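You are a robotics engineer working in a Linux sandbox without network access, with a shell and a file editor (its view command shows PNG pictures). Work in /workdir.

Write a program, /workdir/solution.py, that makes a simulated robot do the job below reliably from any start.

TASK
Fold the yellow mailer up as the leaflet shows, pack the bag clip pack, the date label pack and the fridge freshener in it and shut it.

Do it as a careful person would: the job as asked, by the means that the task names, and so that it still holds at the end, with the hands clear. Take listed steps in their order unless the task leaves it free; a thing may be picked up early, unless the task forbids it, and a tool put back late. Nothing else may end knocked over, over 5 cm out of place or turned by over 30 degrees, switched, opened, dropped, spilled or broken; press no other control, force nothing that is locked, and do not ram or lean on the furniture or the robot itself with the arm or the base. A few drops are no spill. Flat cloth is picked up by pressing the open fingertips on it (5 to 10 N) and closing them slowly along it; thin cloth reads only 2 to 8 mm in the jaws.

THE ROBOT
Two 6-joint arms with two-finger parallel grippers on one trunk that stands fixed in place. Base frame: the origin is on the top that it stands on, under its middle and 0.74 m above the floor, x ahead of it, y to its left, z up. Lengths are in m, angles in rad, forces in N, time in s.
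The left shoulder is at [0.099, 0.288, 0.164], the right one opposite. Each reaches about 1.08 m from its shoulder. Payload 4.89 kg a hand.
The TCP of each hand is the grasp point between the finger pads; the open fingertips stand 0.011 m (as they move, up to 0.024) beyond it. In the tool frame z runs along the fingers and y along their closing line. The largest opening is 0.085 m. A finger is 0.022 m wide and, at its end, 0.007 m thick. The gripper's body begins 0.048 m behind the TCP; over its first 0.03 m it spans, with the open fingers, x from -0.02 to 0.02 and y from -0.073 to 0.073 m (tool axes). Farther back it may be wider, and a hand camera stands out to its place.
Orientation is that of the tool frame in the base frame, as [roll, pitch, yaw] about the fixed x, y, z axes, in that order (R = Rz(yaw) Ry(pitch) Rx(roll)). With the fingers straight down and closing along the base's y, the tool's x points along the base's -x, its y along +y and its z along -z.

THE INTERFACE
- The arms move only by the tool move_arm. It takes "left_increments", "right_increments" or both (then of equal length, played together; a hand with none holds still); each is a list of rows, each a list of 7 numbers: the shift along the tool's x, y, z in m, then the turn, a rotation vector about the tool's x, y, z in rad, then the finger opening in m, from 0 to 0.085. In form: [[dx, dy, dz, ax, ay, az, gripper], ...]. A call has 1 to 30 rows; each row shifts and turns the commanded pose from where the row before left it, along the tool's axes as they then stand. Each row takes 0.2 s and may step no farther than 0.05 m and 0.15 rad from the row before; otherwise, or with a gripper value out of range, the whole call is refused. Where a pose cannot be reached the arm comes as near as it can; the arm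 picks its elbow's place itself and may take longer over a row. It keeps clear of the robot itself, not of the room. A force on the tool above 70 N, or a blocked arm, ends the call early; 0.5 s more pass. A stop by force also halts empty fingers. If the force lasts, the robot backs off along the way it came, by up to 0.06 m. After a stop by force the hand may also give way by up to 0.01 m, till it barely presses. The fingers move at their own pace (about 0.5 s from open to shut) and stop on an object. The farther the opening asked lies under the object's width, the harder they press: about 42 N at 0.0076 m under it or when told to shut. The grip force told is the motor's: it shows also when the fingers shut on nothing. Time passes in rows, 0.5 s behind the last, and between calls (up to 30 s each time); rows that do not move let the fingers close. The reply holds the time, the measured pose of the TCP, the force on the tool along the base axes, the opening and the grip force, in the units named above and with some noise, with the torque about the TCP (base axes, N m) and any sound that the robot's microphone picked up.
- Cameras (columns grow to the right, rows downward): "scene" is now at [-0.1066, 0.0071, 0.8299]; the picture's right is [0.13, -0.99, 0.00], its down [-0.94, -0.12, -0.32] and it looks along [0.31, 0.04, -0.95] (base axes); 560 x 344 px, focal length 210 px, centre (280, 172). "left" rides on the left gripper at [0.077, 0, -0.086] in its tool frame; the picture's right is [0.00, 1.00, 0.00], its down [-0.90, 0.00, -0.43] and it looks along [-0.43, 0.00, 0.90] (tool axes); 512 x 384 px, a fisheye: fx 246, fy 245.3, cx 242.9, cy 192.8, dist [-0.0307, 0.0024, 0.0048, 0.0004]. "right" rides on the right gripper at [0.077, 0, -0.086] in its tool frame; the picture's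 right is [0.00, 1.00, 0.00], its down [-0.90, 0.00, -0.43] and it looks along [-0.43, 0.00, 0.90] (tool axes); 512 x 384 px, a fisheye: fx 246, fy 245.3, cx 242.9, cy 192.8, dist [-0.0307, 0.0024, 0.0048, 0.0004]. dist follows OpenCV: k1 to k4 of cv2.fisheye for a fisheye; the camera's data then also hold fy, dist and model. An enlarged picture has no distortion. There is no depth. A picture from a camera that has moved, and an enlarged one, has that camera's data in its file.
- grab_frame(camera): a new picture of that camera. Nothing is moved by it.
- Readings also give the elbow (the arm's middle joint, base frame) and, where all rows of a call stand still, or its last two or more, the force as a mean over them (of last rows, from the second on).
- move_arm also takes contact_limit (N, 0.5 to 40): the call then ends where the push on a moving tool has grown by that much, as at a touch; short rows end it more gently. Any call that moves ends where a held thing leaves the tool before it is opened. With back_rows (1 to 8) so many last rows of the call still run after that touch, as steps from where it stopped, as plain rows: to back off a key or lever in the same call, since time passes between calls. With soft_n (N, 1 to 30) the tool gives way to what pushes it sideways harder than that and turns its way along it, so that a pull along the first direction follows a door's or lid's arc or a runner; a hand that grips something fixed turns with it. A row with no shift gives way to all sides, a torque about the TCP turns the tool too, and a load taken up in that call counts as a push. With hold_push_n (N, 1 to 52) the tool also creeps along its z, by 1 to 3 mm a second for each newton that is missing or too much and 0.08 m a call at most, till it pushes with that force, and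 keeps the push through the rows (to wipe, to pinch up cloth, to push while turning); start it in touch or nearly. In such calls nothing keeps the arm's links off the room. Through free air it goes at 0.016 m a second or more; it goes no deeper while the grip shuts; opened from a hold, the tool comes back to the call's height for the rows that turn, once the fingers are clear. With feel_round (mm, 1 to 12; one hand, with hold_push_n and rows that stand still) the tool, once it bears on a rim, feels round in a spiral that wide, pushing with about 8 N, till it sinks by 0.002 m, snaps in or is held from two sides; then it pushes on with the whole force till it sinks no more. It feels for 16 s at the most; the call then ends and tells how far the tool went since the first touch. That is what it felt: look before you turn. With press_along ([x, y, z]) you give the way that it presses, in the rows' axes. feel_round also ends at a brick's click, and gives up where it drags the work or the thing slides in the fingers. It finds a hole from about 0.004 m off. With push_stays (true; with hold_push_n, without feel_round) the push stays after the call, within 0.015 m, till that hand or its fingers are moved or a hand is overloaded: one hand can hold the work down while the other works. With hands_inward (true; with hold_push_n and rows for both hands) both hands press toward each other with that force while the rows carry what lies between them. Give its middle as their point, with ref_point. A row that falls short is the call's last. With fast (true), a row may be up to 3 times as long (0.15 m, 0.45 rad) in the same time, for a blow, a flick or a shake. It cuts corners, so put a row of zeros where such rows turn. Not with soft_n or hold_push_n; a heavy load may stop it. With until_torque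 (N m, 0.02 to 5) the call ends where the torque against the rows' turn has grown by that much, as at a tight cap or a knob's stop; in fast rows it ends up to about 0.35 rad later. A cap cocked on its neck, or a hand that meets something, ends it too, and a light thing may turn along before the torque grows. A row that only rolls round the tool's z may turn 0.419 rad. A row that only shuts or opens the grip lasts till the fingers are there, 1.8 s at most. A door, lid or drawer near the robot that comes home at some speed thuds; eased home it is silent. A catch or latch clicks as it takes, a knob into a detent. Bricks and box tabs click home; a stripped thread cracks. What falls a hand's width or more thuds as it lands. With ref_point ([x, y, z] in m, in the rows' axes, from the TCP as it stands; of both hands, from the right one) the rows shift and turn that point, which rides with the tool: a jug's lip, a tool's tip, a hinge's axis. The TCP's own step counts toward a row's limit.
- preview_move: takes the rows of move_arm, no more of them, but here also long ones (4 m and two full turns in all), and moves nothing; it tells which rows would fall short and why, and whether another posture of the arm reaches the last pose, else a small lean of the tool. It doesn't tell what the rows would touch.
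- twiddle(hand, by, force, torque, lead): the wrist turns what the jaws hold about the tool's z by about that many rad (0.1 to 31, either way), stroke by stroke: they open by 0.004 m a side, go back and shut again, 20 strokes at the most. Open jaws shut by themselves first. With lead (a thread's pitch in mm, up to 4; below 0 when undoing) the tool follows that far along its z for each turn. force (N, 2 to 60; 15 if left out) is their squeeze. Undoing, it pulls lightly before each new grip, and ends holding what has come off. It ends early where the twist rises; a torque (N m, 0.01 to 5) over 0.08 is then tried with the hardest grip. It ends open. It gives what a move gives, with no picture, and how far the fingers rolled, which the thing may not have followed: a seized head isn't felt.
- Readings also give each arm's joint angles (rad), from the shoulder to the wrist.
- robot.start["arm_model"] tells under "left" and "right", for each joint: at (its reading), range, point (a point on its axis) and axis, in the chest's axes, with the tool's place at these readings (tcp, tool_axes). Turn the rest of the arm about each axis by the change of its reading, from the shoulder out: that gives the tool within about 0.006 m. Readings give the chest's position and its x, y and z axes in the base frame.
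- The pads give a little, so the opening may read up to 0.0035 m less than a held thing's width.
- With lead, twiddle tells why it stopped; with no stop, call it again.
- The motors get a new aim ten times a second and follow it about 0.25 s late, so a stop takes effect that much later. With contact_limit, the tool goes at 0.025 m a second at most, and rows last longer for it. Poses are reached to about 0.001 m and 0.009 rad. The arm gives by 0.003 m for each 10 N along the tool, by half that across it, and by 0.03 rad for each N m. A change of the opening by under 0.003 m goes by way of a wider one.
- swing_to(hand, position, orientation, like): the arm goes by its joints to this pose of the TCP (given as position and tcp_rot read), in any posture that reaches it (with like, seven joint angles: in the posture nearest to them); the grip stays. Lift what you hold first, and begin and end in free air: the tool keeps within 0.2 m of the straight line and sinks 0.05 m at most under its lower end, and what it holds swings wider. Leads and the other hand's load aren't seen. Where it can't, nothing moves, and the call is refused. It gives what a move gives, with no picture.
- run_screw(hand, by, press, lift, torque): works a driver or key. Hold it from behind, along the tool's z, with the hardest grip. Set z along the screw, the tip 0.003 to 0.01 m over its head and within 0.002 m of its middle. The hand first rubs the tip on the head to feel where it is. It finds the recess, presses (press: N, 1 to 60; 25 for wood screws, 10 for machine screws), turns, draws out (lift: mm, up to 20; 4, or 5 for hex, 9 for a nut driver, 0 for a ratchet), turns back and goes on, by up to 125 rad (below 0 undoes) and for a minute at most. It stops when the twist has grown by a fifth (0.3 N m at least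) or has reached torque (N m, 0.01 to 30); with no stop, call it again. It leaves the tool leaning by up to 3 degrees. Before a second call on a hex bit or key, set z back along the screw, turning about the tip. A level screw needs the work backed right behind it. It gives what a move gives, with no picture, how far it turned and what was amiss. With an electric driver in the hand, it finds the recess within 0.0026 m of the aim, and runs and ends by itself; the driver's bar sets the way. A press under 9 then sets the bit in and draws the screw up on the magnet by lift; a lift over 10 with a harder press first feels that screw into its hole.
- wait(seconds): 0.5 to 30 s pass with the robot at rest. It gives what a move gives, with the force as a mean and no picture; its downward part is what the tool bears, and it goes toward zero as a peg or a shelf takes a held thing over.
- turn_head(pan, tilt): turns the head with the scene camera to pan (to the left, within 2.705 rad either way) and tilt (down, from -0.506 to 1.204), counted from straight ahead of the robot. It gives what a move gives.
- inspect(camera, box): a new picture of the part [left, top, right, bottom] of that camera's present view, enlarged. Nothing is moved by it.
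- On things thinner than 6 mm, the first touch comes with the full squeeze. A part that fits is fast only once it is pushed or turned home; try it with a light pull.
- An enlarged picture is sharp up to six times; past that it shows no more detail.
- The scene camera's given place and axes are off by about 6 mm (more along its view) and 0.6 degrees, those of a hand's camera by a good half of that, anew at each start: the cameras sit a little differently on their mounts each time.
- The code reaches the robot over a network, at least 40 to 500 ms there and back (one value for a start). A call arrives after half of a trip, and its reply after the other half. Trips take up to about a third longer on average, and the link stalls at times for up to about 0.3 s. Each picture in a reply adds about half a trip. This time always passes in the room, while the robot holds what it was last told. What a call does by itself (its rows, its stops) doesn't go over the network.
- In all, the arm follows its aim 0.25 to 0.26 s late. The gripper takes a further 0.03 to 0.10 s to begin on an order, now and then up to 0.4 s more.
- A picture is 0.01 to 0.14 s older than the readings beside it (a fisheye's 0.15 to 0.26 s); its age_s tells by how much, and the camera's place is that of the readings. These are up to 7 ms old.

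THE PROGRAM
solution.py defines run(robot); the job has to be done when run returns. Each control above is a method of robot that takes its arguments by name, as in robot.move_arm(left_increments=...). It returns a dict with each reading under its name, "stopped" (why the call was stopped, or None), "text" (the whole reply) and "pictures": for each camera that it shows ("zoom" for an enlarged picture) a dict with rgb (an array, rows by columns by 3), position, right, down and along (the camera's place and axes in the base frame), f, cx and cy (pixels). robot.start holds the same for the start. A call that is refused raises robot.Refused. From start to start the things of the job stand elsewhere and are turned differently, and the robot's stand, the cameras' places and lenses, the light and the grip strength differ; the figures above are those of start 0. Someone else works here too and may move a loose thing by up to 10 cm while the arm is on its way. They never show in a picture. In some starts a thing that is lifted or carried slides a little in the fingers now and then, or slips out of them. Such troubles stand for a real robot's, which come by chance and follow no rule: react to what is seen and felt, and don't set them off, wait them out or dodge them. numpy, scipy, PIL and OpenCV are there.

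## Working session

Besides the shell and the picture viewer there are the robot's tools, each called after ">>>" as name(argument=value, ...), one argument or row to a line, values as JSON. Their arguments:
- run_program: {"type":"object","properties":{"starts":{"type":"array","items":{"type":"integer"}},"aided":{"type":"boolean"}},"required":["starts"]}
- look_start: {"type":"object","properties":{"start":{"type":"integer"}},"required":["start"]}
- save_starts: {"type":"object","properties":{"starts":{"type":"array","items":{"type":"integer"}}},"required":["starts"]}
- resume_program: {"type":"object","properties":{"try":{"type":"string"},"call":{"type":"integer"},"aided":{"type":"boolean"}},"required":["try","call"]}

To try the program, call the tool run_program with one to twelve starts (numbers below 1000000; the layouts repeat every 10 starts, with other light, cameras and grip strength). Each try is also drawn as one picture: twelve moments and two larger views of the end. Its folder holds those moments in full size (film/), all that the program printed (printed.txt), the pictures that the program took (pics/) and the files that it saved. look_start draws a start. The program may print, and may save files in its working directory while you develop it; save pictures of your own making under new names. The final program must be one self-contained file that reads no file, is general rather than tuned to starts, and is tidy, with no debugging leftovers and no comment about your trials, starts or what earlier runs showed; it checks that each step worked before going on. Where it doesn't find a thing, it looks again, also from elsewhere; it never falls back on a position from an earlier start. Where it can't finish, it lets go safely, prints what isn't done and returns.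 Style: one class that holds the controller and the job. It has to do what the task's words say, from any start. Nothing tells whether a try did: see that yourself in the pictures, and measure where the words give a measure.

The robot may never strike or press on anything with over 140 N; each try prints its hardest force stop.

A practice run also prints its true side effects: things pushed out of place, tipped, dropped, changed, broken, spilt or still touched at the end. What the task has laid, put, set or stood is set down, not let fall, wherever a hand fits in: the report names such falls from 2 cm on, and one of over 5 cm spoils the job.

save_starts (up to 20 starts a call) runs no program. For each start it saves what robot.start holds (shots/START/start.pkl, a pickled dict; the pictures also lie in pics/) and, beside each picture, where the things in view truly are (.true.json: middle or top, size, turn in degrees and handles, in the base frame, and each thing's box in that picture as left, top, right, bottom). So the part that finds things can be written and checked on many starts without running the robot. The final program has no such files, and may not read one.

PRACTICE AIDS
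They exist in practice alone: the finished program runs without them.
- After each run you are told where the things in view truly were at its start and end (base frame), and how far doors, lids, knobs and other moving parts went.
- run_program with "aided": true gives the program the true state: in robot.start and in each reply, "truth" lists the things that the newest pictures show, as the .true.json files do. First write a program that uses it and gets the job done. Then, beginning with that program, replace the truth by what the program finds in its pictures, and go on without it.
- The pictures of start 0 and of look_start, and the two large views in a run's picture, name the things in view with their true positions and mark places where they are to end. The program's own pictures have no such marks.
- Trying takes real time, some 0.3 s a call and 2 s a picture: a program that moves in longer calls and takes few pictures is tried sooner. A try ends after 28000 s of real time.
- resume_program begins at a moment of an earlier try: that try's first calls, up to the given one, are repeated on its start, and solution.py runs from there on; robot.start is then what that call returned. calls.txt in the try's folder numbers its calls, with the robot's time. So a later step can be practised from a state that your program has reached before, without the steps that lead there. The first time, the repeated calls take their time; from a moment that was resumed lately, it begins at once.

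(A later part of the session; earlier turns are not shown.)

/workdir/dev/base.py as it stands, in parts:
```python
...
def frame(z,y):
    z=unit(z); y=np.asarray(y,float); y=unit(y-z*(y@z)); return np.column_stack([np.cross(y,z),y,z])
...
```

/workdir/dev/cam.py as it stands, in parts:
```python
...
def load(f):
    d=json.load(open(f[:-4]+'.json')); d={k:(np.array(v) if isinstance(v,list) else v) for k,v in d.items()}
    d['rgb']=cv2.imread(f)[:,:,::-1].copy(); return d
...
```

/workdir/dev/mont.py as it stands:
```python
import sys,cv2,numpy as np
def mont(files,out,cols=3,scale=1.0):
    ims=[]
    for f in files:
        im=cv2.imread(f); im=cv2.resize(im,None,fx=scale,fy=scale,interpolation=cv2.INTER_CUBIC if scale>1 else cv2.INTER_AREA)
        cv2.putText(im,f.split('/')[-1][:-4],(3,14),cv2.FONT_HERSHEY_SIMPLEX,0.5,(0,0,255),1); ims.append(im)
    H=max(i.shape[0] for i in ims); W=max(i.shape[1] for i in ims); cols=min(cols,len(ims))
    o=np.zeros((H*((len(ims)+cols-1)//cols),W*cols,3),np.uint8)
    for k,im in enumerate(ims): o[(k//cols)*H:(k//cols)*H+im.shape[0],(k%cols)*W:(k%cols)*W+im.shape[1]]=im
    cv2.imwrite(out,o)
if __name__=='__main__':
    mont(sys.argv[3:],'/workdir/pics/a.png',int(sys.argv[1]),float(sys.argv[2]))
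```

>>> run_program(
  starts=[5,6,7,8],
  aided=true,
)

```text
start 5: the program crashed; ended at 26 s after 11 calls; force stops 0; side effects: none; picture: runs/020_start5/film.png
truly, at the start (base frame, m): yellow mailer middle [0.193, -0.019, 0.002], turned -72.0 degrees; bag clip pack middle [0.088, 0.272, 0.009], turned -177.0 degrees; yellow mailer inside top [0.197, -0.018, 0.003], turned -72.0 degrees; date label pack middle [0.251, 0.233, 0.008], turned -133.0 degrees; fridge freshener middle [0.109, -0.266, 0.009], turned -61.0 degrees; yellow mailer right lid wing middle [0.405, -0.077, 0.002], turned to 0.0 degrees (shut 90.0, open 0.0); yellow mailer tuck flap middle [0.453, 0.063, 0.002], turned to -0.0 degrees (shut 90.0, open 0.0); yellow mailer lid middle [0.369, 0.037, 0.002], turned to -0.0 degrees (shut 90.0, open 0.0); yellow mailer right back ear middle [0.318, -0.111, 0.002], turned to 0.0 degrees (shut 90.0, open 0.0); yellow mailer back wall middle [0.282, 0.009, 0.002], turned to -0.0 degrees (shut 90.0, open 0.0); yellow mailer left lid wing middle [0.333, 0.15, 0.002], turned to 0.0 degrees (shut 90.0, open 0.0); yellow mailer right wall top middle [0.248, -0.19, 0.002], turned to 0.0 degrees (shut 90.0, open 0.0); yellow mailer right outer wall middle [0.236, -0.152, 0.002], turned to -0.0 degrees (shut 90.0, open 0.0); yellow mailer right inner wall middle [0.26, -0.228, 0.002], turned to 0.0 degrees (shut 90.0, open 0.0); mailer leaflet middle [0.427, -0.448, 0.133], turned -101.0 degrees; yellow mailer left back ear middle [0.243, 0.128, 0.002], turned to 0.0 degrees (shut 90.0, open 0.0)
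truly, at the end (base frame, m): yellow mailer middle [0.193, -0.019, 0.002], turned -72.0 degrees; bag clip pack middle [0.088, 0.272, 0.009], turned -177.0 degrees; yellow mailer inside top [0.197, -0.018, 0.003], turned -72.0 degrees; date label pack middle [0.251, 0.233, 0.008], turned -133.0 degrees; fridge freshener middle [0.109, -0.266, 0.009], turned -61.0 degrees; yellow mailer right lid wing middle [0.405, -0.077, 0.002], turned to 0.0 degrees (shut 90.0, open 0.0); yellow mailer tuck flap middle [0.453, 0.063, 0.002], turned to -0.0 degrees (shut 90.0, open 0.0); yellow mailer lid middle [0.369, 0.037, 0.002], turned to -0.0 degrees (shut 90.0, open 0.0); yellow mailer right back ear middle [0.318, -0.111, 0.002], turned to 0.0 degrees (shut 90.0, open 0.0); yellow mailer back wall middle [0.282, 0.009, 0.002], turned to -0.0 degrees (shut 90.0, open 0.0); yellow mailer left lid wing middle [0.333, 0.15, 0.002], turned to 0.0 degrees (shut 90.0, open 0.0); yellow mailer right wall top middle [0.248, -0.19, 0.002], turned to 0.0 degrees (shut 90.0, open 0.0); yellow mailer right outer wall middle [0.236, -0.152, 0.002], turned to -0.0 degrees (shut 90.0, open 0.0); yellow mailer right inner wall middle [0.26, -0.228, 0.002], turned to 0.0 degrees (shut 90.0, open 0.0); mailer leaflet middle [0.427, -0.448, 0.133], turned -101.0 degrees; yellow mailer left back ear middle [0.243, 0.128, 0.002], turned to 0.0 degrees (shut 90.0, open 0.0)
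truly, parts that move: yellow mailer right lid wing turns from 90 (shut) to 0 (open) degrees: 0 at the start, 0 to 0 on the way, 0 at the end; yellow mailer tuck flap turns from 90 (shut) to 0 (open) degrees: -0 at the start, -0 to -0 on the way, -0 at the end; yellow mailer lid turns from 90 (shut) to 0 (open) degrees: -0 at the start, -0 to -0 on the way, -0 at the end; yellow mailer right back ear turns from 90 (shut) to 0 (open) degrees: 0 at the start, 0 to 0 on the way, 0 at the end; yellow mailer back wall turns from 90 (shut) to 0 (open) degrees: -0 at the start, -0 to -0 on the way, -0 at the end; yellow mailer left lid wing turns from 90 (shut) to 0 (open) degrees: 0 at the start, 0 to 0 on the way, 0 at the end; yellow mailer right wall top turns from 90 (shut) to 0 (open) degrees: 0 at the start, 0 to 0 on the way, 0 at the end; yellow mailer right outer wall turns from 90 (shut) to 0 (open) degrees: -0 at the start, -0 to -0 on the way, -0 at the end
Traceback (most recent call last):
  File "solution.py", line 104, in run
    print(t0%10000,t1-t0,time.time()-t1,r['clock'])
                                        ~^^^^^^^^^
KeyError: 'clock'

start 6: the program crashed; ended at 26 s after 11 calls; force stops 0; side effects: none; picture: runs/020_start6/film.png
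truly, at the start (base frame, m): yellow mailer middle [0.17, -0.064, 0.002], turned -115.0 degrees; bag clip pack middle [0.002, 0.188, 0.009], turned -103.0 degrees; yellow mailer inside top [0.173, -0.065, 0.003], turned -115.0 degrees; date label pack middle [0.151, 0.232, 0.008], turned -128.0 degrees; fridge freshener middle [0.231, -0.327, 0.009], turned -81.0 degrees; mailer leaflet middle [0.469, -0.49, 0.133], turned -102.0 degrees; yellow mailer tuck flap middle [0.416, -0.179, 0.002], turned to -0.0 degrees (shut 90.0, open 0.0); yellow mailer right lid wing middle [0.286, -0.249, 0.002], turned to 0.0 degrees (shut 90.0, open 0.0); yellow mailer lid middle [0.337, -0.142, 0.002], turned to -0.0 degrees (shut 90.0, open 0.0); yellow mailer left lid wing middle [0.387, -0.033, 0.002], turned to 0.0 degrees (shut 90.0, open 0.0); yellow mailer right back ear middle [0.2, -0.216, 0.002], turned to 0.0 degrees (shut 90.0, open 0.0); yellow mailer back wall middle [0.254, -0.103, 0.002], turned to -0.0 degrees (shut 90.0, open 0.0); yellow mailer left back ear middle [0.305, 0.011, 0.002], turned to 0.0 degrees (shut 90.0, open 0.0); yellow mailer left inner wall middle [0.262, 0.135, 0.002], turned to 0.0 degrees (shut 90.0, open 0.0); yellow mailer left wall top middle [0.246, 0.099, 0.002], turned to 0.0 degrees (shut 90.0, open 0.0)
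truly, at the end (base frame, m): yellow mailer middle [0.17, -0.064, 0.002], turned -115.0 degrees; bag clip pack middle [0.002, 0.188, 0.009], turned -103.0 degrees; yellow mailer inside top [0.173, -0.065, 0.003], turned -115.0 degrees; date label pack middle [0.151, 0.232, 0.008], turned -128.0 degrees; fridge freshener middle [0.231, -0.327, 0.009], turned -81.0 degrees; mailer leaflet middle [0.469, -0.49, 0.133], turned -102.0 degrees; yellow mailer tuck flap middle [0.416, -0.179, 0.002], turned to -0.0 degrees (shut 90.0, open 0.0); yellow mailer right lid wing middle [0.286, -0.249, 0.002], turned to 0.0 degrees (shut 90.0, open 0.0); yellow mailer lid middle [0.337, -0.142, 0.002], turned to -0.0 degrees (shut 90.0, open 0.0); yellow mailer left lid wing middle [0.387, -0.033, 0.002], turned to 0.0 degrees (shut 90.0, open 0.0); yellow mailer right back ear middle [0.2, -0.216, 0.002], turned to 0.0 degrees (shut 90.0, open 0.0); yellow mailer back wall middle [0.254, -0.103, 0.002], turned to -0.0 degrees (shut 90.0, open 0.0); yellow mailer left back ear middle [0.305, 0.011, 0.002], turned to 0.0 degrees (shut 90.0, open 0.0); yellow mailer left inner wall middle [0.262, 0.135, 0.002], turned to 0.0 degrees (shut 90.0, open 0.0); yellow mailer left wall top middle [0.246, 0.099, 0.002], turned to 0.0 degrees (shut 90.0, open 0.0)
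truly, parts that move: yellow mailer tuck flap turns from 90 (shut) to 0 (open) degrees: -0 at the start, -0 to -0 on the way, -0 at the end; yellow mailer right lid wing turns from 90 (shut) to 0 (open) degrees: 0 at the start, 0 to 0 on the way, 0 at the end; yellow mailer lid turns from 90 (shut) to 0 (open) degrees: -0 at the start, -0 to -0 on the way, -0 at the end; yellow mailer left lid wing turns from 90 (shut) to 0 (open) degrees: 0 at the start, 0 to 0 on the way, 0 at the end; yellow mailer right back ear turns from 90 (shut) to 0 (open) degrees: 0 at the start, 0 to 0 on the way, 0 at the end; yellow mailer back wall turns from 90 (shut) to 0 (open) degrees: -0 at the start, -0 to -0 on the way, -0 at the end; yellow mailer left back ear turns from 90 (shut) to 0 (open) degrees: 0 at the start, 0 to 0 on the way, 0 at the end; yellow mailer left inner wall turns from 90 (shut) to 0 (open) degrees: 0 at the start, 0 to 0 on the way, 0 at the end
Traceback (most recent call last):
  File "solution.py", line 104, in run
    print(t0%10000,t1-t0,time.time()-t1,r['clock'])
                                        ~^^^^^^^^^
KeyError: 'clock'

start 7: the program crashed; ended at 23 s after 11 calls; force stops 0; side effects: none; picture: runs/020_start7/film.png
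truly, at the start (base frame, m): yellow mailer middle [0.038, -0.175, 0.002], turned -93.0 degrees; bag clip pack middle [0.198, 0.066, 0.009], turned -108.0 degrees; yellow mailer inside top [0.042, -0.175, 0.003], turned -93.0 degrees; date label pack middle [0.177, 0.257, 0.008], turned 135.0 degrees; fridge freshener middle [-0.013, -0.657, 0.009], turned -106.0 degrees; mailer leaflet middle [0.343, -0.623, 0.133], turned -104.0 degrees; yellow mailer tuck flap middle [0.309, -0.191, 0.002], turned to -0.0 degrees (shut 90.0, open 0.0); yellow mailer left lid wing middle [0.228, -0.067, 0.002], turned to 0.0 degrees (shut 90.0, open 0.0); yellow mailer lid middle [0.222, -0.186, 0.002], turned to -0.0 degrees (shut 90.0, open 0.0); yellow mailer left back ear middle [0.137, -0.055, 0.002], turned to 0.0 degrees (shut 90.0, open 0.0); yellow mailer back wall middle [0.131, -0.18, 0.002], turned to -0.0 degrees (shut 90.0, open 0.0); yellow mailer right lid wing middle [0.214, -0.305, 0.002], turned to 0.0 degrees (shut 90.0, open 0.0); yellow mailer left outer wall middle [0.046, -0.035, 0.002], turned to -0.0 degrees (shut 90.0, open 0.0); yellow mailer left wall top middle [0.048, 0.005, 0.002], turned to 0.0 degrees (shut 90.0, open 0.0)
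truly, at the end (base frame, m): yellow mailer middle [0.038, -0.175, 0.002], turned -93.0 degrees; bag clip pack middle [0.198, 0.066, 0.009], turned -108.0 degrees; yellow mailer inside top [0.042, -0.175, 0.003], turned -93.0 degrees; date label pack middle [0.177, 0.257, 0.008], turned 135.0 degrees; fridge freshener middle [-0.013, -0.657, 0.009], turned -106.0 degrees; mailer leaflet middle [0.343, -0.623, 0.133], turned -104.0 degrees; yellow mailer tuck flap middle [0.309, -0.191, 0.002], turned to -0.0 degrees (shut 90.0, open 0.0); yellow mailer left lid wing middle [0.228, -0.067, 0.002], turned to 0.0 degrees (shut 90.0, open 0.0); yellow mailer lid middle [0.222, -0.186, 0.002], turned to -0.0 degrees (shut 90.0, open 0.0); yellow mailer left back ear middle [0.137, -0.055, 0.002], turned to 0.0 degrees (shut 90.0, open 0.0); yellow mailer back wall middle [0.131, -0.18, 0.002], turned to -0.0 degrees (shut 90.0, open 0.0); yellow mailer right lid wing middle [0.214, -0.305, 0.002], turned to 0.0 degrees (shut 90.0, open 0.0); yellow mailer left outer wall middle [0.046, -0.035, 0.002], turned to -0.0 degrees (shut 90.0, open 0.0); yellow mailer left wall top middle [0.048, 0.005, 0.002], turned to 0.0 degrees (shut 90.0, open 0.0)
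truly, parts that move: yellow mailer tuck flap turns from 90 (shut) to 0 (open) degrees: -0 at the start, -0 to -0 on the way, -0 at the end; yellow mailer left lid wing turns from 90 (shut) to 0 (open) degrees: 0 at the start, 0 to 0 on the way, 0 at the end; yellow mailer lid turns from 90 (shut) to 0 (open) degrees: -0 at the start, -0 to -0 on the way, -0 at the end; yellow mailer left back ear turns from 90 (shut) to 0 (open) degrees: 0 at the start, 0 to 0 on the way, 0 at the end; yellow mailer back wall turns from 90 (shut) to 0 (open) degrees: -0 at the start, -0 to -0 on the way, -0 at the end; yellow mailer right lid wing turns from 90 (shut) to 0 (open) degrees: 0 at the start, 0 to 0 on the way, 0 at the end; yellow mailer left outer wall turns from 90 (shut) to 0 (open) degrees: -0 at the start, -0 to -0 on the way, -0 at the end; yellow mailer left wall top turns from 90 (shut) to 0 (open) degrees: 0 at the start, 0 to 0 on the way, 0 at the end
Traceback (most recent call last):
  File "solution.py", line 104, in run
    print(t0%10000,t1-t0,time.time()-t1,r['clock'])
                                        ~^^^^^^^^^
KeyError: 'clock'

start 8: the program crashed; ended at 22 s after 11 calls; force stops 0; side effects: none; picture: runs/020_start8/film.png
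truly, at the start (base frame, m): yellow mailer middle [0.179, -0.065, 0.002], turned -111.0 degrees; bag clip pack middle [0.041, 0.141, 0.009], turned -61.0 degrees; yellow mailer inside top [0.183, -0.067, 0.003], turned -111.0 degrees; date label pack middle [0.154, 0.31, 0.008], turned -151.0 degrees; fridge freshener middle [0.196, -0.426, 0.009], turned 176.0 degrees; mailer leaflet middle [0.444, -0.553, 0.133], turned -101.0 degrees; yellow mailer left lid wing middle [0.394, -0.022, 0.002], turned to 0.0 degrees (shut 90.0, open 0.0); yellow mailer left back ear middle [0.31, 0.018, 0.002], turned to 0.0 degrees (shut 90.0, open 0.0); yellow mailer left inner wall middle [0.259, 0.139, 0.002], turned to 0.0 degrees (shut 90.0, open 0.0); yellow mailer left wall top middle [0.245, 0.102, 0.002], turned to 0.0 degrees (shut 90.0, open 0.0); yellow mailer tuck flap middle [0.433, -0.165, 0.002], turned to -0.0 degrees (shut 90.0, open 0.0); yellow mailer left outer wall middle [0.23, 0.065, 0.002], turned to -0.0 degrees (shut 90.0, open 0.0); yellow mailer lid middle [0.351, -0.133, 0.002], turned to -0.0 degrees (shut 90.0, open 0.0); yellow mailer right lid wing middle [0.307, -0.243, 0.002], turned to 0.0 degrees (shut 90.0, open 0.0); yellow mailer back wall middle [0.266, -0.099, 0.002], turned to -0.0 degrees (shut 90.0, open 0.0)
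truly, at the end (base frame, m): yellow mailer middle [0.179, -0.065, 0.002], turned -111.0 degrees; bag clip pack middle [0.041, 0.141, 0.009], turned -61.0 degrees; yellow mailer inside top [0.183, -0.067, 0.003], turned -111.0 degrees; date label pack middle [0.154, 0.31, 0.008], turned -151.0 degrees; fridge freshener middle [0.196, -0.426, 0.009], turned 176.0 degrees; mailer leaflet middle [0.444, -0.553, 0.133], turned -101.0 degrees; yellow mailer left lid wing middle [0.394, -0.022, 0.002], turned to 0.0 degrees (shut 90.0, open 0.0); yellow mailer left back ear middle [0.31, 0.018, 0.002], turned to 0.0 degrees (shut 90.0, open 0.0); yellow mailer left inner wall middle [0.259, 0.139, 0.002], turned to 0.0 degrees (shut 90.0, open 0.0); yellow mailer left wall top middle [0.245, 0.102, 0.002], turned to 0.0 degrees (shut 90.0, open 0.0); yellow mailer tuck flap middle [0.433, -0.165, 0.002], turned to -0.0 degrees (shut 90.0, open 0.0); yellow mailer left outer wall middle [0.23, 0.065, 0.002], turned to -0.0 degrees (shut 90.0, open 0.0); yellow mailer lid middle [0.351, -0.133, 0.002], turned to -0.0 degrees (shut 90.0, open 0.0); yellow mailer right lid wing middle [0.307, -0.243, 0.002], turned to 0.0 degrees (shut 90.0, open 0.0); yellow mailer back wall middle [0.266, -0.099, 0.002], turned to -0.0 degrees (shut 90.0, open 0.0)
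truly, parts that move: yellow mailer left lid wing turns from 90 (shut) to 0 (open) degrees: 0 at the start, 0 to 0 on the way, 0 at the end; yellow mailer left back ear turns from 90 (shut) to 0 (open) degrees: 0 at the start, 0 to 0 on the way, 0 at the end; yellow mailer left inner wall turns from 90 (shut) to 0 (open) degrees: 0 at the start, 0 to 0 on the way, 0 at the end; yellow mailer left wall top turns from 90 (shut) to 0 (open) degrees: 0 at the start, 0 to 0 on the way, 0 at the end; yellow mailer tuck flap turns from 90 (shut) to 0 (open) degrees: -0 at the start, -0 to -0 on the way, -0 at the end; yellow mailer left outer wall turns from 90 (shut) to 0 (open) degrees: -0 at the start, -0 to -0 on the way, -0 at the end; yellow mailer lid turns from 90 (shut) to 0 (open) degrees: -0 at the start, -0 to -0 on the way, -0 at the end; yellow mailer right lid wing turns from 90 (shut) to 0 (open) degrees: 0 at the start, 0 to 0 on the way, 0 at the end
Traceback (most recent call last):
  File "solution.py", line 104, in run
    print(t0%10000,t1-t0,time.time()-t1,r['clock'])
                                        ~^^^^^^^^^
KeyError: 'clock'
```

```bash
cd /workdir; for r in 010 016 017; do echo "== $r"; sed -n '/^def run/,$p' runs/${r}_start5/solution.py; done; echo; cut -c1-170 runs/010_start5/log.txt | head -24; cut -c1-200 runs/017_start5/log.txt | tail -22
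```

```text
== 010
def run(robot):
    b=Base(robot)
    b.setframe((0.193,-0.019),rad(-72.4))
    DL=tilt(0,0,180);DR=tilt(0,0,0)
    b.both([((-0.14,0.0,0.2),DL,0.0)],[((0.14,0.0,0.2),DR,0.0)])
    b.both([((-0.14,0.0,0.01),)],[((0.14,0.0,0.01),)])
    b.both([((-0.14,0.0,-0.002),)],[((0.14,0.0,-0.002),)],step=0.005)
    b.setframe((0.25,-0.01),rad(-80))
    b.both([((-0.14,0.0,-0.002),DL)],[((0.14,0.0,-0.002),DR)],step=0.005)
    b.truth('left')
    b.setframe((0.29,0),rad(-90))
    b.both([((-0.14,0.0,-0.002),DL)],[((0.14,0.0,-0.002),DR)],step=0.015)
    b.both([((-0.14,0.0,0.05),DL)],[((0.14,0.0,0.05),DR)])
    T=b.truth('left')
    m=T['yellow mailer']; b.setframe(m['centre'],rad(m['yaw']))
    h=0.0565;L=0.073;x=0.06
    b.both([((-0.06,0.05,0.03),tilt(150,30,-180),0.0)],[((x,-0.143,0.03),)])
    b.both([((-0.06,0.05,0.003),)],[((x,-0.141,-0.001),)],step=0.01)
    def P(a,d=0.0):
        a=rad(a); return np.array((x,-h-(L-d)*np.cos(a)-0.0015*np.sin(a)-0.0075,(L-d)*np.sin(a)))
    def Q(a,r=0.06):
        a=rad(a); return (x,-h-r*np.cos(a)-0.0015*np.sin(a)-0.0075*np.clip((170-np.degrees(a))/30,-1,1),0.0015+r*np.sin(a)-0.0015*np.cos(a))
    b.go('right',*[(None,)]*5,hold_push_n=7,press=(0,1,0))
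    o=b.loc('right')-P(0); o[2]=0
    b.go('right',*[(P(a)+o,) for a in range(3,40,3)],hold_push_n=5,press=(0,1,0))
    T=b.truth('right')
    if T['yellow mailer front wall']['now']<10: return
    b.go('right',((x,-h-L*0.5-0.0075,0.04),),step=0.005)
    b.truth('right',tag='held60')
    b.go('right',((x,-h-L*0.97-0.0075,0.01),),step=0.01)
    b.truth('right',tag='free')
    b.go('right',(Q(50),),(Q(90),),step=0.01)
    for top in (90,110,130,150):
        b.go('right',*[(Q(a),) for a in range(90,top+1,10)],step=0.02)
        b.truth('right',tag='held%d'%top)
        b.go('right',*[(Q(a),) for a in range(top,89,-10)],((x,-0.135,0.03),),step=0.02)
        b.truth('right',tag='free')
    robot.wait(seconds=15)
    b.truth('right','scene',tag='later')
== 016
def run(robot):
    b=Base(robot); b.resume('015_start5')
    b.setframe((0.253,-0.009),rad(-75.3))
    h=0.0565;L=0.073;x=0.055
    n=np.array((0,np.cos(rad(30)),np.sin(rad(30))))
    def Q(a,r=0.062):
        a=rad(a); e=np.array((x,-h-r*np.cos(a)-0.0015*np.sin(a),0.0015+r*np.sin(a)-0.0015*np.cos(a)))
        return e-0.0075*n
    b.go('right',((x,-0.118,0.022),),((x,-0.108,0.032),),(Q(55),),step=0.005)
    for top in (60,90,110,130,150):
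        b.go('right',*[(Q(a),) for a in range(60,top+1,10)],*[(None,)]*3,step=0.02)
        b.truth('right',tag='held%d'%top)
        b.go('right',*[(Q(a),) for a in range(top,59,-10)],((x,-0.125,0.035),),step=0.02)
        b.truth('right',tag='free')
    robot.wait(seconds=15)
    b.truth('right','scene',tag='later')
== 017
def run(robot):
    b=Base(robot); b.resume('016_start5')
    b.setframe((0.256,-0.008),rad(-75.7))
    h=0.0565;L=0.073;x=0.055
    n=np.array((0,np.cos(rad(30)),np.sin(rad(30))))
    def Q(a,r=0.06):
        a=rad(a); e=np.array((x,-h-r*np.cos(a)-0.0015*np.sin(a),0.0015+r*np.sin(a)-0.0015*np.cos(a)))
        return e-0.011*n
    b.go('right',((x,-0.14,0.035),),((x,-0.14,0.02),tilt(-90,30,90)))
    b.go('right',((x,-0.125,0.02),),((x,-0.112,0.035),),(Q(55),),step=0.005)
    for top in (60,90,120,150):
        b.go('right',*[(Q(a),) for a in range(60,top+1,10)],*[(None,)]*3,step=0.02)
        b.truth('left',tag='held%d'%top)
        b.go('right',*[(Q(a),) for a in range(top,59,-10)],((x,-0.135,0.025),),step=0.02)
        b.truth('left',tag='free')
    robot.wait(seconds=10)
    b.truth('left',tag='later')
    b.go('right',((x,-0.135,0.15),))
    b.go('left',(b.cmd('left')+(0,0,0.15),))
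    b.setframe((0,0),0)
    b.go('right',((0.3,-0.05,0.25),tilt(0,0,180),0.0))
    p,R=b.camlook((0.3,0.25,0.3),(0.3,-0.05,0.3),(0,0,1))
    b.go('left',((0.3,0.2,0.25),),(p,R,0.085))
    for xa,g in ((180,0),(-90,0),(-90,0.04),(-90,0.085)):
        b.go('right',((0.3,-0.05,0.25),tilt(0,0,xa),g),(None,),(None,),(None,))
        robot.inspect(camera='left',box=[163,112,323,272])

3.5 l [-139.     2.3  199.3] err [ 1.   2.3 -0.7] 0.003 F [ 0.1 -0.  -0.7] w 0.0001
3.5 r [140.2   0.7 198.8] err [ 0.2  0.7 -1.2] 0.008 F [ 0.   0.4 -0.1] w 0.0
5.4 l [-140.6    0.3    8.5] err [-0.6  0.3 -1.5] 0.005 F [-0.1 -0.5  0.4] w 0.0001
5.4 r [142.9  -4.6  11.2] err [ 2.9 -4.6  1.2] 0.007 F [ 0.2  0.6 -0.4] w 0.0
6.9 l [-139.1    0.6    2.2] err [0.9 0.6 4.2] 0.006 F [-3.2  0.5 15.5] w 0.0001
6.9 r [141.5  -2.1   2.3] err [ 1.5 -2.1  4.3] 0.007 F [ 1.  -4.9 17. ] w 0.0
11.0 l [-139.4   -1.4    2.2] err [ 0.6 -1.4  4.2] 0.010 F [-3.6 -7.4 16.4] w 0.0001
11.0 r [140.2   1.7   2.3] err [0.2 1.7 4.3] 0.004 F [ 1.2  0.7 12.1] w 0.0
TRUTH  M[  0. -15.   2.]/-75.0/t0 bw=0 lbe=0 lfe=0 liw=0 low=-0 lwt=1 rbe=0 rfe=0 riw=-0 row=-0 rwt=1
13.2 l [-131.9  -41.2    2.6] err [  8.1 -41.2   4.6] 0.110 F [-0.5  1.2  1.9] w 0.0001 stops so far: 1, the hardest at 70 N stopped in row 4 (left hand): the force on th
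13.2 r [141.7  -2.7   2.7] err [ 1.7 -2.7  4.7] 0.024 F [0.8 0.2 1.6] w 0.0 stops so far: 1, the hardest at 70 N stopped in row 4 (left hand): the force on the tool passe
14.4 l [-139.6   -0.2   49.7] err [ 0.4 -0.2 -0.3] 0.007 F [ 0.3  0.2 -0.7] w 0.0001 stops so far: 1, the hardest at 70 N
14.4 r [141.1   0.7  50.8] err [1.1 0.7 0.8] 0.007 F [ 0.   0.1 -0.8] w 0.0 stops so far: 1, the hardest at 70 N
TRUTH  M[  8. -43.   2.]/-76.0/t0 bw=0 lbe=0 liw=0 llw=0 low=-0 lwt=1 rbe=0 rfe=0 riw=-0 row=-0 rwt=1
16.9 l [-59.8  48.9  30.2] err [ 0.2 -1.1  0.2] 0.003 F [-1.5  0.1 -0.2] w 0.0001 stops so far: 1, the hardest at 70 N
16.9 r [  58.1 -139.7   30.1] err [-1.9  3.3  0.1] 0.007 F [-0.1  0.   1.1] w 0.0 stops so far: 1, the hardest at 70 N
18.7 l [-60.1  47.9   7.3] err [-0.1 -2.1  4.3] 0.004 F [-2.2  0.2 11.4] w 0.0001 stops so far: 1, the hardest at 70 N
18.7 r [  58.8 -139.1   -0.4] err [-1.2  1.9  0.6] 0.005 F [0.2 0.8 0.8] w 0.0 stops so far: 1, the hardest at 70 N
20.6 r [  59.3 -135.9   -0.5] err [-0.7  5.1  0.5] 0.004 F [ 4.3 -5.3  4.3] w 0.0 stops so far: 1, the hardest at 70 N
24.1 r [  58.9 -112.1   45.9] err [-0.5  8.5 -0. ] 0.006 F [ 0.8  0.3 -0.1] w 0.0 stops so far: 1, the hardest at 70 N
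TRUTH  M[1. 2. 2.]/-75.0/t0 bw=0 fw=0 lbe=0 lfe=0 liw=0 llw=0 low=0 lwt=1 lid=0 rfe=0 row=0
TRUTH free M[0. 1. 2.]/-76.0/t0 fw=31 rwt=1
72.3 r [ 56.1 -67.2  58.1] err [1.1 0.4 2.1] 0.005 F [ 0.5 -3.  -2.2] w 0.0
TRUTH held90 M[0. 0. 2.]/-76.0/t0 fw=90 rwt=1
75.2 r [  54.2 -134.1   26.3] err [-0.8  0.9  1.3] 0.010 F [-0.   0.3 -0.1] w 0.0
TRUTH free M[0. 0. 2.]/-76.0/t0 fw=46 rwt=1
79.1 r [ 53.6 -38.4  51.2] err [-1.4 -1.   2.5] 0.009 F [ 1.5 -2.5  1. ] w 0.0
TRUTH held120 M[0. 0. 2.]/-76.0/t0 fw=118 rwt=1
82.5 r [  55.1 -133.4   25.9] err [0.1 1.6 0.9] 0.010 F [-0.6 -0.   0.4] w 0.0
TRUTH free M[0. 0. 2.]/-76.0/t0 fw=63 rwt=1
87.0 r [ 53.9 -15.4  32.2] err [-1.1 -0.6  4.9] 0.010 F [ 1.2 -8.2  7.3] w 0.0
TRUTH held150 M[0. 0. 2.]/-76.0/t0 fw=146 lfe=-24 rfe=-24 rwt=1
91.0 r [  55.9 -133.    25.8] err [0.9 2.  0.8] 0.010 F [-0.1 -0.6 -0.8] w 0.0
TRUTH free M[0. 0. 2.]/-76.0/t0 fw=78 lfe=-8 rfe=-8 rwt=1
TRUTH later M[0. 0. 2.]/-76.0/t0 fw=78 lfe=-8 rfe=-8 rwt=1
104.7 r [  53.5 -136.1  152.3] err [-1.5 -1.1  2.3] 0.009 F [-0.4 -0.2  1.1] w 0.0
106.4 l [ 56.1  29.4 143.6] err [ 2.3 -0.3 -3.4] 0.004 F [-0.5  0.8  0.2] w 0.0001
108.2 r [172.1 -83.6 172.9] err [-127.9  -33.6  -77.1] 2.276 F [ 0.2 -0.3  0. ] w 0.0 right hand out of reach, approached as far as the arm can: row 5 (row 5: joint 6 at its end (1 is at the shoulder)
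114.3 l [302.6 117.9 272.9] err [ 2.6  0.6 -5. ] 0.011 F [ 0.8 -0.2  0. ] w 0.0852
115.4 r [172.2 -82.7 172.7] err [-127.8  -32.7  -77.3] 2.270 F [-0.3 -0.1 -0.1] w 0.0 right hand out of reach, approached as far as the arm can: row 1 (row 1: joint 6 at its end (1 is at the shoulder)
121.1 r [298.2 -50.2 252. ] err [-1.8 -0.2  2. ] 0.006 F [ 0.  -0.4  0. ] w 0.0
123.5 r [298.2 -50.2 251.9] err [-1.8 -0.2  1.9] 0.006 F [ 0.7 -0.1 -0.1] w 0.04
126.2 r [298.2 -50.2 251.9] err [-1.8 -0.2  1.9] 0.006 F [-0.2 -0.6 -1.1] w 0.0853
```

View /workdir/runs/017_start5/film/09_114s.png

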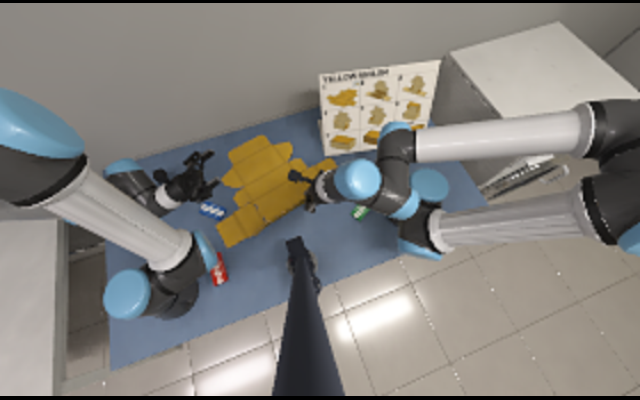

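```bash
cd /workdir && mkdir -p src && cat > src/00_head.py <<'E'
"""Fold a roll-end mailer, pack three small packs in it and shut it, with two arms.

Hand poses are those of the shut fingertips. The mailer's own axes start in the middle of its
floor: x runs to its right side wall, y to its lid, z up. Angles of creases are in degrees.
"""
import cv2
import numpy as np
from scipy.spatial.transform import Rotation

HANDS = ("left", "right")
OTHER = {"left": "right", "right": "left"}
X, Y, UP = np.eye(3)

# Gripper: the shut tips lie TIP beyond the TCP; PAD is half their size along the tool's x and y.
TIP = 0.0243
PAD = (0.011, 0.0075)
STIFFNESS = 3600.0

# Right arm (the left one is its mirror image): shoulder, link lengths and joint ranges.
SHOULDER = np.array([0.06, -0.42, 0.164])
UPPER, FORE, WRIST_1, WRIST_2, FLANGE = 0.425, 0.392, 0.134, 0.100, 0.242
JOINT_LOW = np.array([-2.967, -1.658, 0.035, -1.152, 0.30, -3.054])
JOINT_HIGH = np.array([2.967, 1.955, 2.862, 4.765, 2.84, 3.054])
LINK_RADII = np.array([0.06, 0.06, 0.05, 0.055, 0.038, 0.04, 0.04, 0.04, 0.04, 0.018, 0.012, 0.012, 0.022])
SELF_MARGIN = np.array([[0.04 if 5 <= j <= 7 and i <= 2 else 0.03 if j >= 8 and i <= 4 else -1.0
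                         for j in range(13)] for i in range(13)])
MAST = (np.array([[0, 0, 0.05], [-0.09, 0, 0.11], [0.0, 0, 0.12]]),
        np.array([[0, 0, 0.06], [0.045, 0, 0.11], [-0.13, 0, 0.8]]), np.array([0.05, 0.028, 0.024]))

# The blank: thickness, and the distances of its creases and edges from the middle of the floor.
CARD = 0.003
HALF_X, HALF_Y, WALL = 0.103, 0.0565, 0.073
WALL_TOP, INNER, SIDE_END = 0.1762, 0.183, 0.2535
EAR, EAR_END, WING, WING_END = 0.100, 0.151, 0.092, 0.155
LID, FLAP, FLAP_END = 0.1296, 0.2389, 0.305


def blank_panels():
    """Name: (parent, point of its crease, way from the crease into the panel, outline lying flat)."""
    def strip(x0, x1, y0, y1):
        return [(x0, y0), (x1, y0), (x1, y1), (x0, y1)]

    corner = [(0.065 + 0.022 * np.cos(a), FLAP_END - 0.022 + 0.022 * np.sin(a)) for a in np.radians([0, 30, 60, 90])]
    panels = {
        "floor": (None, None, None, strip(-HALF_X, HALF_X, -HALF_Y, HALF_Y)),
        "front": ("floor", (0, -HALF_Y), (0, -1), strip(-EAR, EAR, -LID, -HALF_Y)),
        "back": ("floor", (0, HALF_Y), (0, 1), strip(-EAR, EAR, HALF_Y, LID)),
        "lid": ("back", (0, LID), (0, 1), strip(-WING, WING, LID, FLAP)),
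        "flap": ("lid", (0, FLAP), (0, 1),
                 [(0.087, FLAP)] + corner + [(-x, y) for x, y in corner[::-1]] + [(-0.087, FLAP)]),
    }
    ear = [(EAR, 0.0595), (EAR_END, 0.0595), (EAR_END, 0.111), (0.127, 0.125), (EAR, 0.127)]
    wing = [(WING, 0.131), (0.112, 0.138), (0.135, 0.155), (WING_END, 0.179), (WING_END, 0.209), (WING, 0.231)]
    inner = [(INNER, -0.0535), (SIDE_END, -0.051), (SIDE_END, 0.051), (INNER, 0.0535)]
    for side in (1, -1):
        for name, parent, crease, outline in (
                ("outer", "floor", HALF_X, strip(HALF_X, WALL_TOP, -0.058, 0.058)),
                ("top", ("outer", side), WALL_TOP, strip(WALL_TOP, INNER, -0.0535, 0.0535)),
                ("inner", ("top", side), INNER, inner),
                ("front ear", "front", EAR, [(x, -y) for x, y in ear]),
                ("back ear", "back", EAR, ear),
                ("wing", "lid", WING, wing)):
            panels[name, side] = (parent, (side * crease, 0), (side, 0), [(side * x, y) for x, y in outline])
    return panels


PANELS = blank_panels()


class Failed(Exception):
    """A step that did not work."""


def unit(v):
    v = np.asarray(v, float)
    return v / np.linalg.norm(v)


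def cross(a, b):
    return np.array([a[1] * b[2] - a[2] * b[1], a[2] * b[0] - a[0] * b[2], a[0] * b[1] - a[1] * b[0]])


def turn(axis, degrees):
    return Rotation.from_rotvec(np.radians(degrees) * np.asarray(axis, float)).as_matrix()


def heading(degrees):
    return np.array([np.cos(np.radians(degrees)), np.sin(np.radians(degrees)), 0.0])


def axes(z, x):
    """Tool axes from the way of the fingers and, roughly, the side that the camera is on."""
    z = unit(z)
    x = unit(np.asarray(x, float) - z * np.dot(x, z))
    return np.column_stack([x, cross(z, x), z])


def leaning(toward, degrees, camera):
    """Fingers down and the camera on one side; then the hand leans over toward another."""
    return turn(unit(cross(UP, toward)), degrees) @ axes(-UP, camera)


def tip_on(point, normal, tool):
    """Where the shut tips are when their edge or corner touches a face at this point."""
    return point + sum(half * np.tanh(8 * normal @ tool[:, i]) * tool[:, i] for i, half in enumerate(PAD))


def tips_short(opening):
    """How far the tips stand back from their shut place as the jaws open."""
    return 0.0567 - np.sqrt(0.057 ** 2 - (opening / 2 - 0.006) ** 2)


def joints_for(hand, tip, tool):
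    """The six joint angles for a pose, elbow up, or None."""
    mirror = np.array([1, -1 if hand == "left" else 1, 1])
    z, x = tool[:, 2] * mirror, tool[:, 0] * mirror
    wrist = tip * mirror - (FLANGE + TIP) * z - SHOULDER
    radius = np.hypot(wrist[0], wrist[1])
    if radius <= WRIST_1 + 0.01:
        return None
    pan = (np.arctan2(wrist[1], wrist[0]) - np.arcsin(WRIST_1 / radius) + np.pi) % (2 * np.pi) - np.pi
    out = np.array([np.cos(pan), np.sin(pan), 0])
    normal = cross(UP, out)
    link = unit(cross(z, normal) + 1e-9)
    end = wrist - WRIST_2 * link
    reach, height = end @ out, end[2]
    bend = (reach ** 2 + height ** 2 - UPPER ** 2 - FORE ** 2) / (2 * UPPER * FORE)
    if abs(bend) >= 1:
        return None
    elbow = np.arccos(bend)
    lift = np.arctan2(reach, height) - np.arctan2(FORE * np.sin(elbow), UPPER + FORE * bend)
    first = JOINT_LOW[3] - 0.18
    pitch = (lift + elbow + np.pi / 2 - np.arctan2(link @ out, link[2]) - first) % (2 * np.pi) + first
    return np.array([pan, lift, elbow, pitch, np.arccos(np.clip(z @ normal, -1, 1)),
                     np.arctan2(-x @ cross(z, link), -x @ link)])


def arm_at(hand, q, opening=0.0):
    """The pose of the tips at these joint angles, and the arm as capsules (ends, ends, radii)."""
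    out = np.array([np.cos(q[0]), np.sin(q[0]), 0])
    n = cross(UP, out)
    upper, fore, link = (np.sin(a) * out + np.cos(a) * UP for a in (q[1], q[1] + q[2], q[1] + q[2] - q[3] + np.pi / 2))
    elbow = SHOULDER + UPPER * upper
    joint = elbow + FORE * fore
    wrist = joint + WRIST_1 * n + WRIST_2 * link
    z = np.sin(q[4]) * cross(n, link) + np.cos(q[4]) * n
    x = -np.cos(q[5]) * link - np.sin(q[5]) * cross(z, link)
    y, tcp, half = cross(z, x), wrist + FLANGE * z, opening / 2
    knuckle = (0.05 + 0.3 * half) * y
    ends = np.array([
        (SHOULDER - 0.10 * UP, SHOULDER + 0.02 * UP), (SHOULDER + 0.038 * n, SHOULDER + 0.158 * n),
        (SHOULDER + 0.138 * n, SHOULDER + 0.138 * n + 0.4 * upper), (elbow + 0.027 * n, elbow + 0.147 * n),
        (elbow + 0.007 * n, joint + 0.007 * n), (joint - 0.006 * n, joint + 0.134 * n),
        (wrist - 0.12 * link, wrist), (wrist - 0.02 * z, wrist + 0.07 * z), (wrist + 0.07 * z, tcp - 0.09 * z),
        (tcp - 0.07 * z - knuckle, tcp - 0.07 * z + knuckle),
        (tcp + 0.012 * z + (half + 0.002) * y, tcp - 0.035 * z + (half + 0.018) * y),
        (tcp + 0.012 * z - (half + 0.002) * y, tcp - 0.035 * z - (half + 0.018) * y),
        (tcp - 0.10 * z + 0.04 * x, tcp - 0.10 * z + 0.08 * x)])
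    mirror = np.array([1, -1 if hand == "left" else 1, 1])
    ends, z, x = ends * mirror, z * mirror, x * mirror
    return tcp * mirror + TIP * z, np.column_stack([x, cross(z, x), z]), (ends[:, 0], ends[:, 1], LINK_RADII)


def capsule_gaps(one, two):
    u, v = (one[1] - one[0])[:, None], (two[1] - two[0])[None]
    w = one[0][:, None] - two[0][None]
    uu, vv, uv, uw, vw = ((a * b).sum(-1) for a, b in ((u, u), (v, v), (u, v), (u, w), (v, w)))
    s = np.clip((uv * vw - uw * vv) / np.maximum(uu * vv - uv * uv, 1e-12), 0, 1)
    t = np.clip((uv * s + vw) / vv, 0, 1)
    s = np.clip((uv * t - uw) / uu, 0, 1)
    return np.linalg.norm(w + u * s[..., None] - v * t[..., None], axis=-1) - one[2][:, None] - two[2][None]


def point_gap(capsules, points):
    start, end, radius = capsules
    way = end - start
    length = (way * way).sum(1)
    along = points @ way.T - (start * way).sum(1)
    share = np.clip(along / length, 0, 1)
    square = (points ** 2).sum(1)[:, None] - 2 * points @ start.T + (start ** 2).sum(1) - share * (2 * along - share * length)
    return (np.sqrt(np.maximum(square.min(0), 0)) - radius).min()


def panel_frames(place, creases):
    """For each panel the turn and shift that take it from the flat blank's middle plane to the base frame."""
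    frames = {"floor": (turn(UP, place[2]), np.array([place[0], place[1], CARD / 2]))}
    for name, (parent, point, way, _) in list(PANELS.items())[1:]:
        rotation, shift = frames[parent]
        point, fold = np.array([*point, 0.0]), turn((way[1], -way[0], 0), creases[name])
        frames[name] = (rotation @ fold, shift + rotation @ (point - fold @ point))
    return frames


def outline_points(outline, step):
    corners = np.array(outline, float)
    return np.concatenate([np.linspace(a, b, int(np.linalg.norm(b - a) / step) + 1, endpoint=False)
                           for a, b in zip(corners, np.roll(corners, -1, 0))])


def panel_points(outline):
    rim = outline_points(outline, 0.014)
    middle = rim.mean(0)
    flat = np.concatenate([rim, middle + 0.6 * (rim[::2] - middle), middle + 0.25 * (rim[::5] - middle)])
    return np.column_stack([flat, np.zeros(len(flat))])


PANEL_POINTS = {name: panel_points(panel[3]) for name, panel in PANELS.items()}
E
cat > src/10_motion.py <<'E'


class MailerJob:
    """The controller of both arms, and the job."""

    def __init__(self, robot):
        self.robot = robot
        self.reply = robot.start
        self.random = np.random.default_rng(0)
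        self.aim = {hand: self.measured(hand) for hand in HANDS}
        self.opening = {hand: min(0.085, self.reply[hand + "_gripper_width"]) for hand in HANDS}
        self.place = np.zeros(3)
        self.creases = dict.fromkeys(list(PANELS)[1:], 0.0)
        self.packs = {}
        self.room = np.zeros((0, 3))

    # ---- Moving ----

    def measured(self, hand):
        tool = Rotation.from_euler("xyz", self.reply[hand + "_tcp_rot"]).as_matrix()
        return np.array(self.reply[hand + "_position"]) + TIP * tool[:, 2], tool

    def force(self, hand):
        return np.array(self.reply[hand + "_wrist_force"])

    def at(self, tip, tool, opening=0.0):
        """A pose given in the mailer's axes, in the base frame."""
        rotation = turn(UP, self.place[2])
        return rotation @ tip + (self.place[0], self.place[1], 0), rotation @ tool, opening

    def rows(self, hand, poses, step):
        """The rows of move_arm that lead through these poses, step by step."""
        (tip, tool), rows = self.aim[hand], []
        for goal, goal_tool, opening in poses:
            spin = Rotation.from_matrix(tool.T @ goal_tool).as_rotvec()
            count = int(max(np.linalg.norm(goal - tip) / step, np.linalg.norm(spin) / 0.145)) + 1
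            shift, roll = (goal - tip) / count, Rotation.from_rotvec(spin / count).as_matrix()
            for _ in range(count):
                rows.append([*(tool.T @ shift + TIP * (UP - roll[:, 2])), *(spin / count), opening])
                tool = tool @ roll
            tip, tool = goal, goal_tool
        return rows

    def move(self, paths, step=0.045, **options):
        """Lead one hand or both through their poses. Returns why the move ended early, if it did."""
        rows = {hand: self.rows(hand, poses, step) for hand, poses in paths.items()}
        count = max(len(own) for own in rows.values())
        for own in rows.values():
            own += [[0.0] * 6 + own[-1][6:]] * (count - len(own))
        trouble = None
        for first in range(0, count, 30):
            given = {hand + "_increments": np.array(own[first:first + 30]).tolist() for hand, own in rows.items()}
            self.reply = self.robot.move_arm(**given, **options)
            trouble = self.reply["stopped"] or ("out of reach" if "out of reach" in self.reply["text"] else None)
            if trouble:
                break
        for hand, poses in paths.items():
            self.aim[hand], self.opening[hand] = poses[-1][:2], poses[-1][2]
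            if trouble or "hold_push_n" in options or np.linalg.norm(self.force(hand)) < 1.8:
                self.take_aim(hand)
        return trouble

    def take_aim(self, hand):
        """Work out where the arm is told to be from where it is and what it bears."""
        (tip, tool), force = self.measured(hand), self.force(hand)
        if np.linalg.norm(force) > 2.5:
            tip = tip - 0.00015 * (force + tool[:, 2] * (force @ tool[:, 2]))
        self.aim[hand] = (tip, tool)

    def go(self, hand, *poses, **options):
        trouble = self.move({hand: poses}, **options)
        if trouble:
            raise Failed(f"the {hand} hand was stopped: {trouble}")

    def shifted(self, hand, shift, opening=None):
        tip, tool = self.aim[hand]
        return tip + shift, tool, self.opening[hand] if opening is None else opening

    # ---- Finding a free way ----

    def obstacles(self):
        points = [PANEL_POINTS[name] @ rotation.T + shift
                  for name, (rotation, shift) in panel_frames(self.place, self.creases).items()]
        points = np.concatenate(points)
        return np.concatenate([points[points[:, 2] > 0.006], self.room, [[0, 0, 0]]])

    def arm(self, hand, pose=None):
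        """The capsules of an arm, at a pose or where it is now."""
        if pose is None:
            return arm_at(hand, np.delete(self.reply[hand + "_joint angles"], 2), self.opening[hand])[2]
        return arm_at(hand, joints_for(hand, *pose[:2]), pose[2])[2]

    def clearances(self, hand, q, opening, other, points):
        """Room to spare: in the joints, to the arm itself, the mast, the other arm, the things and the table."""
        if q is None:
            return np.full(6, -1.0)
        arm = arm_at(hand, q, opening)[2]
        moving = tuple(part[2:] for part in arm)
        return np.array([0.2 * (np.minimum(q - JOINT_LOW, JOINT_HIGH - q).min() - 0.05),
                         (capsule_gaps(arm, arm) - SELF_MARGIN).min(), capsule_gaps(arm, MAST).min(),
                         capsule_gaps(arm, other).min() - 0.008, point_gap(moving, points),
                         (np.minimum(moving[0][:, 2], moving[1][:, 2]) - moving[2]).min()])

    def room_for(self, hand, poses, other=None):
        """The least room that an arm has on these poses, not counting the mailer and the packs."""
        other = other or self.arm(OTHER[hand])
        points = np.concatenate([self.room, [[0, 0, 0]]])
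        joints = [joints_for(hand, tip, tool) for tip, tool, _ in poses]
        if any(q is None for q in joints) or np.abs(np.diff(joints + joints[-1:], axis=0)).max() > 2.5:
            return -1.0
        return min(self.clearances(hand, q, pose[2], other, points)[:5].min() for q, pose in zip(joints, poses))

    def plan(self, hand, pose):
        """Joint angles that lead to a pose without touching anything."""
        start, goal = joints_for(hand, *self.aim[hand]), joints_for(hand, *pose[:2])
        if start is None or goal is None:
            raise Failed(f"the {hand} hand cannot reach its place")
        scene = (max(pose[2], self.opening[hand]), self.arm(OTHER[hand]), self.obstacles())
        wanted = np.array([0.0, 0.006, 0.012, 0.02, 0.025, 0.035])
        ends = [(q, np.minimum(self.clearances(hand, q, *scene) - 0.002, wanted)) for q in (start, goal)]
        weights = np.array([0.6, 0.6, 0.5, 0.3, 0.25, 0.1])

        def far(a, b):
            return np.linalg.norm((a - b) * weights, axis=-1)

        def free(q):
            needed = np.min([least + 0.12 * max(0, far(q, end) - 0.03) for end, least in ends] + [wanted], axis=0)
            return np.all(self.clearances(hand, q, *scene) >= needed)

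        def joined(a, b):
            count = int(far(a, b) / 0.015) + 1
            return all(free(a + (b - a) * (i + 1) / count) for i in self.random.permutation(count))

        def above(q, rise):
            tip, tool, _ = arm_at(hand, q)
            higher = joints_for(hand, tip + rise, tool)
            return q if higher is None or abs(higher[5] - q[5]) > 1 else higher

        if joined(start, goal):
            return [start, goal]
        trees = [[[start]], [[goal]]]
        for attempt in range(700):
            own, far_tree = trees[attempt % 2], trees[1 - attempt % 2]
            if self.random.random() < 0.5:
                sample = above(own[self.random.integers(len(own))][-1], self.random.normal((0, 0, 0.08), 0.05))
            else:
                sample = start + (goal - start) * self.random.random(6) + self.random.normal(0, 0.4, 6)
            branch = min(own, key=lambda way: far(way[-1], sample))
            if not joined(branch[-1], sample):
                continue
            own.append(branch + [sample])
            for twig in sorted(far_tree, key=lambda way: far(way[-1], sample))[:2]:
                if joined(sample, twig[-1]):
                    way = own[-1] + twig[::-1]
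                    way = way[::-1] if attempt % 2 else way
                    for _ in range(25):
                        i, j = sorted(self.random.integers(len(way) - 1, size=2))
                        a, b = (way[k] + (way[k + 1] - way[k]) * self.random.random() for k in (i, j))
                        if i < j and joined(a, b):
                            way = way[:i + 1] + [a, b] + way[j + 1:]
                    return way
        raise Failed(f"there is no free way for the {hand} hand")

    def travel(self, hand, pose):
        """Go to a pose through free air, and ease into it."""
        way = self.plan(hand, pose)
        dense = np.concatenate([np.linspace(a, b, int(np.abs(b - a).max() / 0.02) + 1, endpoint=False)
                                for a, b in zip(way, way[1:])] + [way[-1:]])
        places = [arm_at(hand, q)[:2] for q in dense]
        cost = np.cumsum([0] + [max(np.linalg.norm(b[0] - a[0]) / 0.036,
                                    Rotation.from_matrix(a[1].T @ b[1]).magnitude() / 0.115)
                                for a, b in zip(places, places[1:])])
        marks = [*np.arange(0.5, cost[-1] - 0.9, 1.0), max(0, cost[-1] - 0.6), max(0, cost[-1] - 0.15)]
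        poses = [(*places[i], pose[2]) for i in np.searchsorted(cost, marks)]
        self.go(hand, *poses, pose, pose)

    def rest(self, hand):
        """Take a hand out of the other one's way."""
        side = 1 if hand == "left" else -1
        self.travel(hand, (np.array([0.36, side * 0.40, 0.36]), axes(-UP, -X), self.opening[hand]))
E
cat > dev/room.py <<'E'
import json,numpy as np
from scipy.spatial.transform import Rotation
def room_points(n):
    """leaflet + wall from the truth, for dry runs"""
    L={5:(0.427,-0.448,-101),6:(0.469,-0.49,-102),7:(0.343,-0.623,-104),8:(0.444,-0.553,-101)}
    if n%10 not in L: return np.zeros((0,3))
    x,y,a=L[n%10]; R=Rotation.from_euler('z',a,degrees=True).as_matrix()
    P=[(u,v,z) for u in np.linspace(-.21,.21,12) for z in np.linspace(0.01,.265,8) for v in (-.0965+z*0.35,.0965-z*0.35)]
    W=[(0.60,y,z) for y in np.arange(-0.5,0.6,0.05) for z in np.arange(0.05,0.7,0.05)]
    return np.concatenate([np.array(P)@R.T+(x,y,0),W])
E
python3 - <<'E'
import json,glob
for n in range(10):
    for f in glob.glob(f'/workdir/shots/{n}/pics/*.true.json'):
        d=json.load(open(f))
        for t in (d if isinstance(d,list) else d['things']):
            if 'leaflet' in t['name'] and 'scene' in f: print(n,t)
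E
python3 dev/mont.py 2 1 shots/5/pics/000_scene.png shots/6/pics/000_scene.png shots/7/pics/000_scene.png shots/8/pics/000_scene.png shots/1/pics/000_scene.png shots/4/pics/000_scene.png
```

```text
5 {'name': 'mailer leaflet', 'centre': [0.427, -0.448, 0.133], 'size': [0.42, 0.193, 0.265], 'yaw': -101.0, 'tilt': 0, 'foot_top_z': [0.0, 0.265], 'box': [278, 57, 334, 135]}
6 {'name': 'mailer leaflet', 'centre': [0.469, -0.49, 0.133], 'size': [0.42, 0.193, 0.265], 'yaw': -102.0, 'tilt': 0, 'foot_top_z': [0.0, 0.265], 'box': [348, 58, 494, 148]}
7 {'name': 'mailer leaflet', 'centre': [0.343, -0.623, 0.133], 'size': [0.42, 0.193, 0.265], 'yaw': -104.0, 'tilt': 0, 'foot_top_z': [0.0, 0.265], 'box': [287, 43, 395, 113]}
8 {'name': 'mailer leaflet', 'centre': [0.444, -0.553, 0.133], 'size': [0.42, 0.193, 0.265], 'yaw': -101.0, 'tilt': 0, 'foot_top_z': [0.0, 0.265], 'box': [376, 28, 504, 145]}
```

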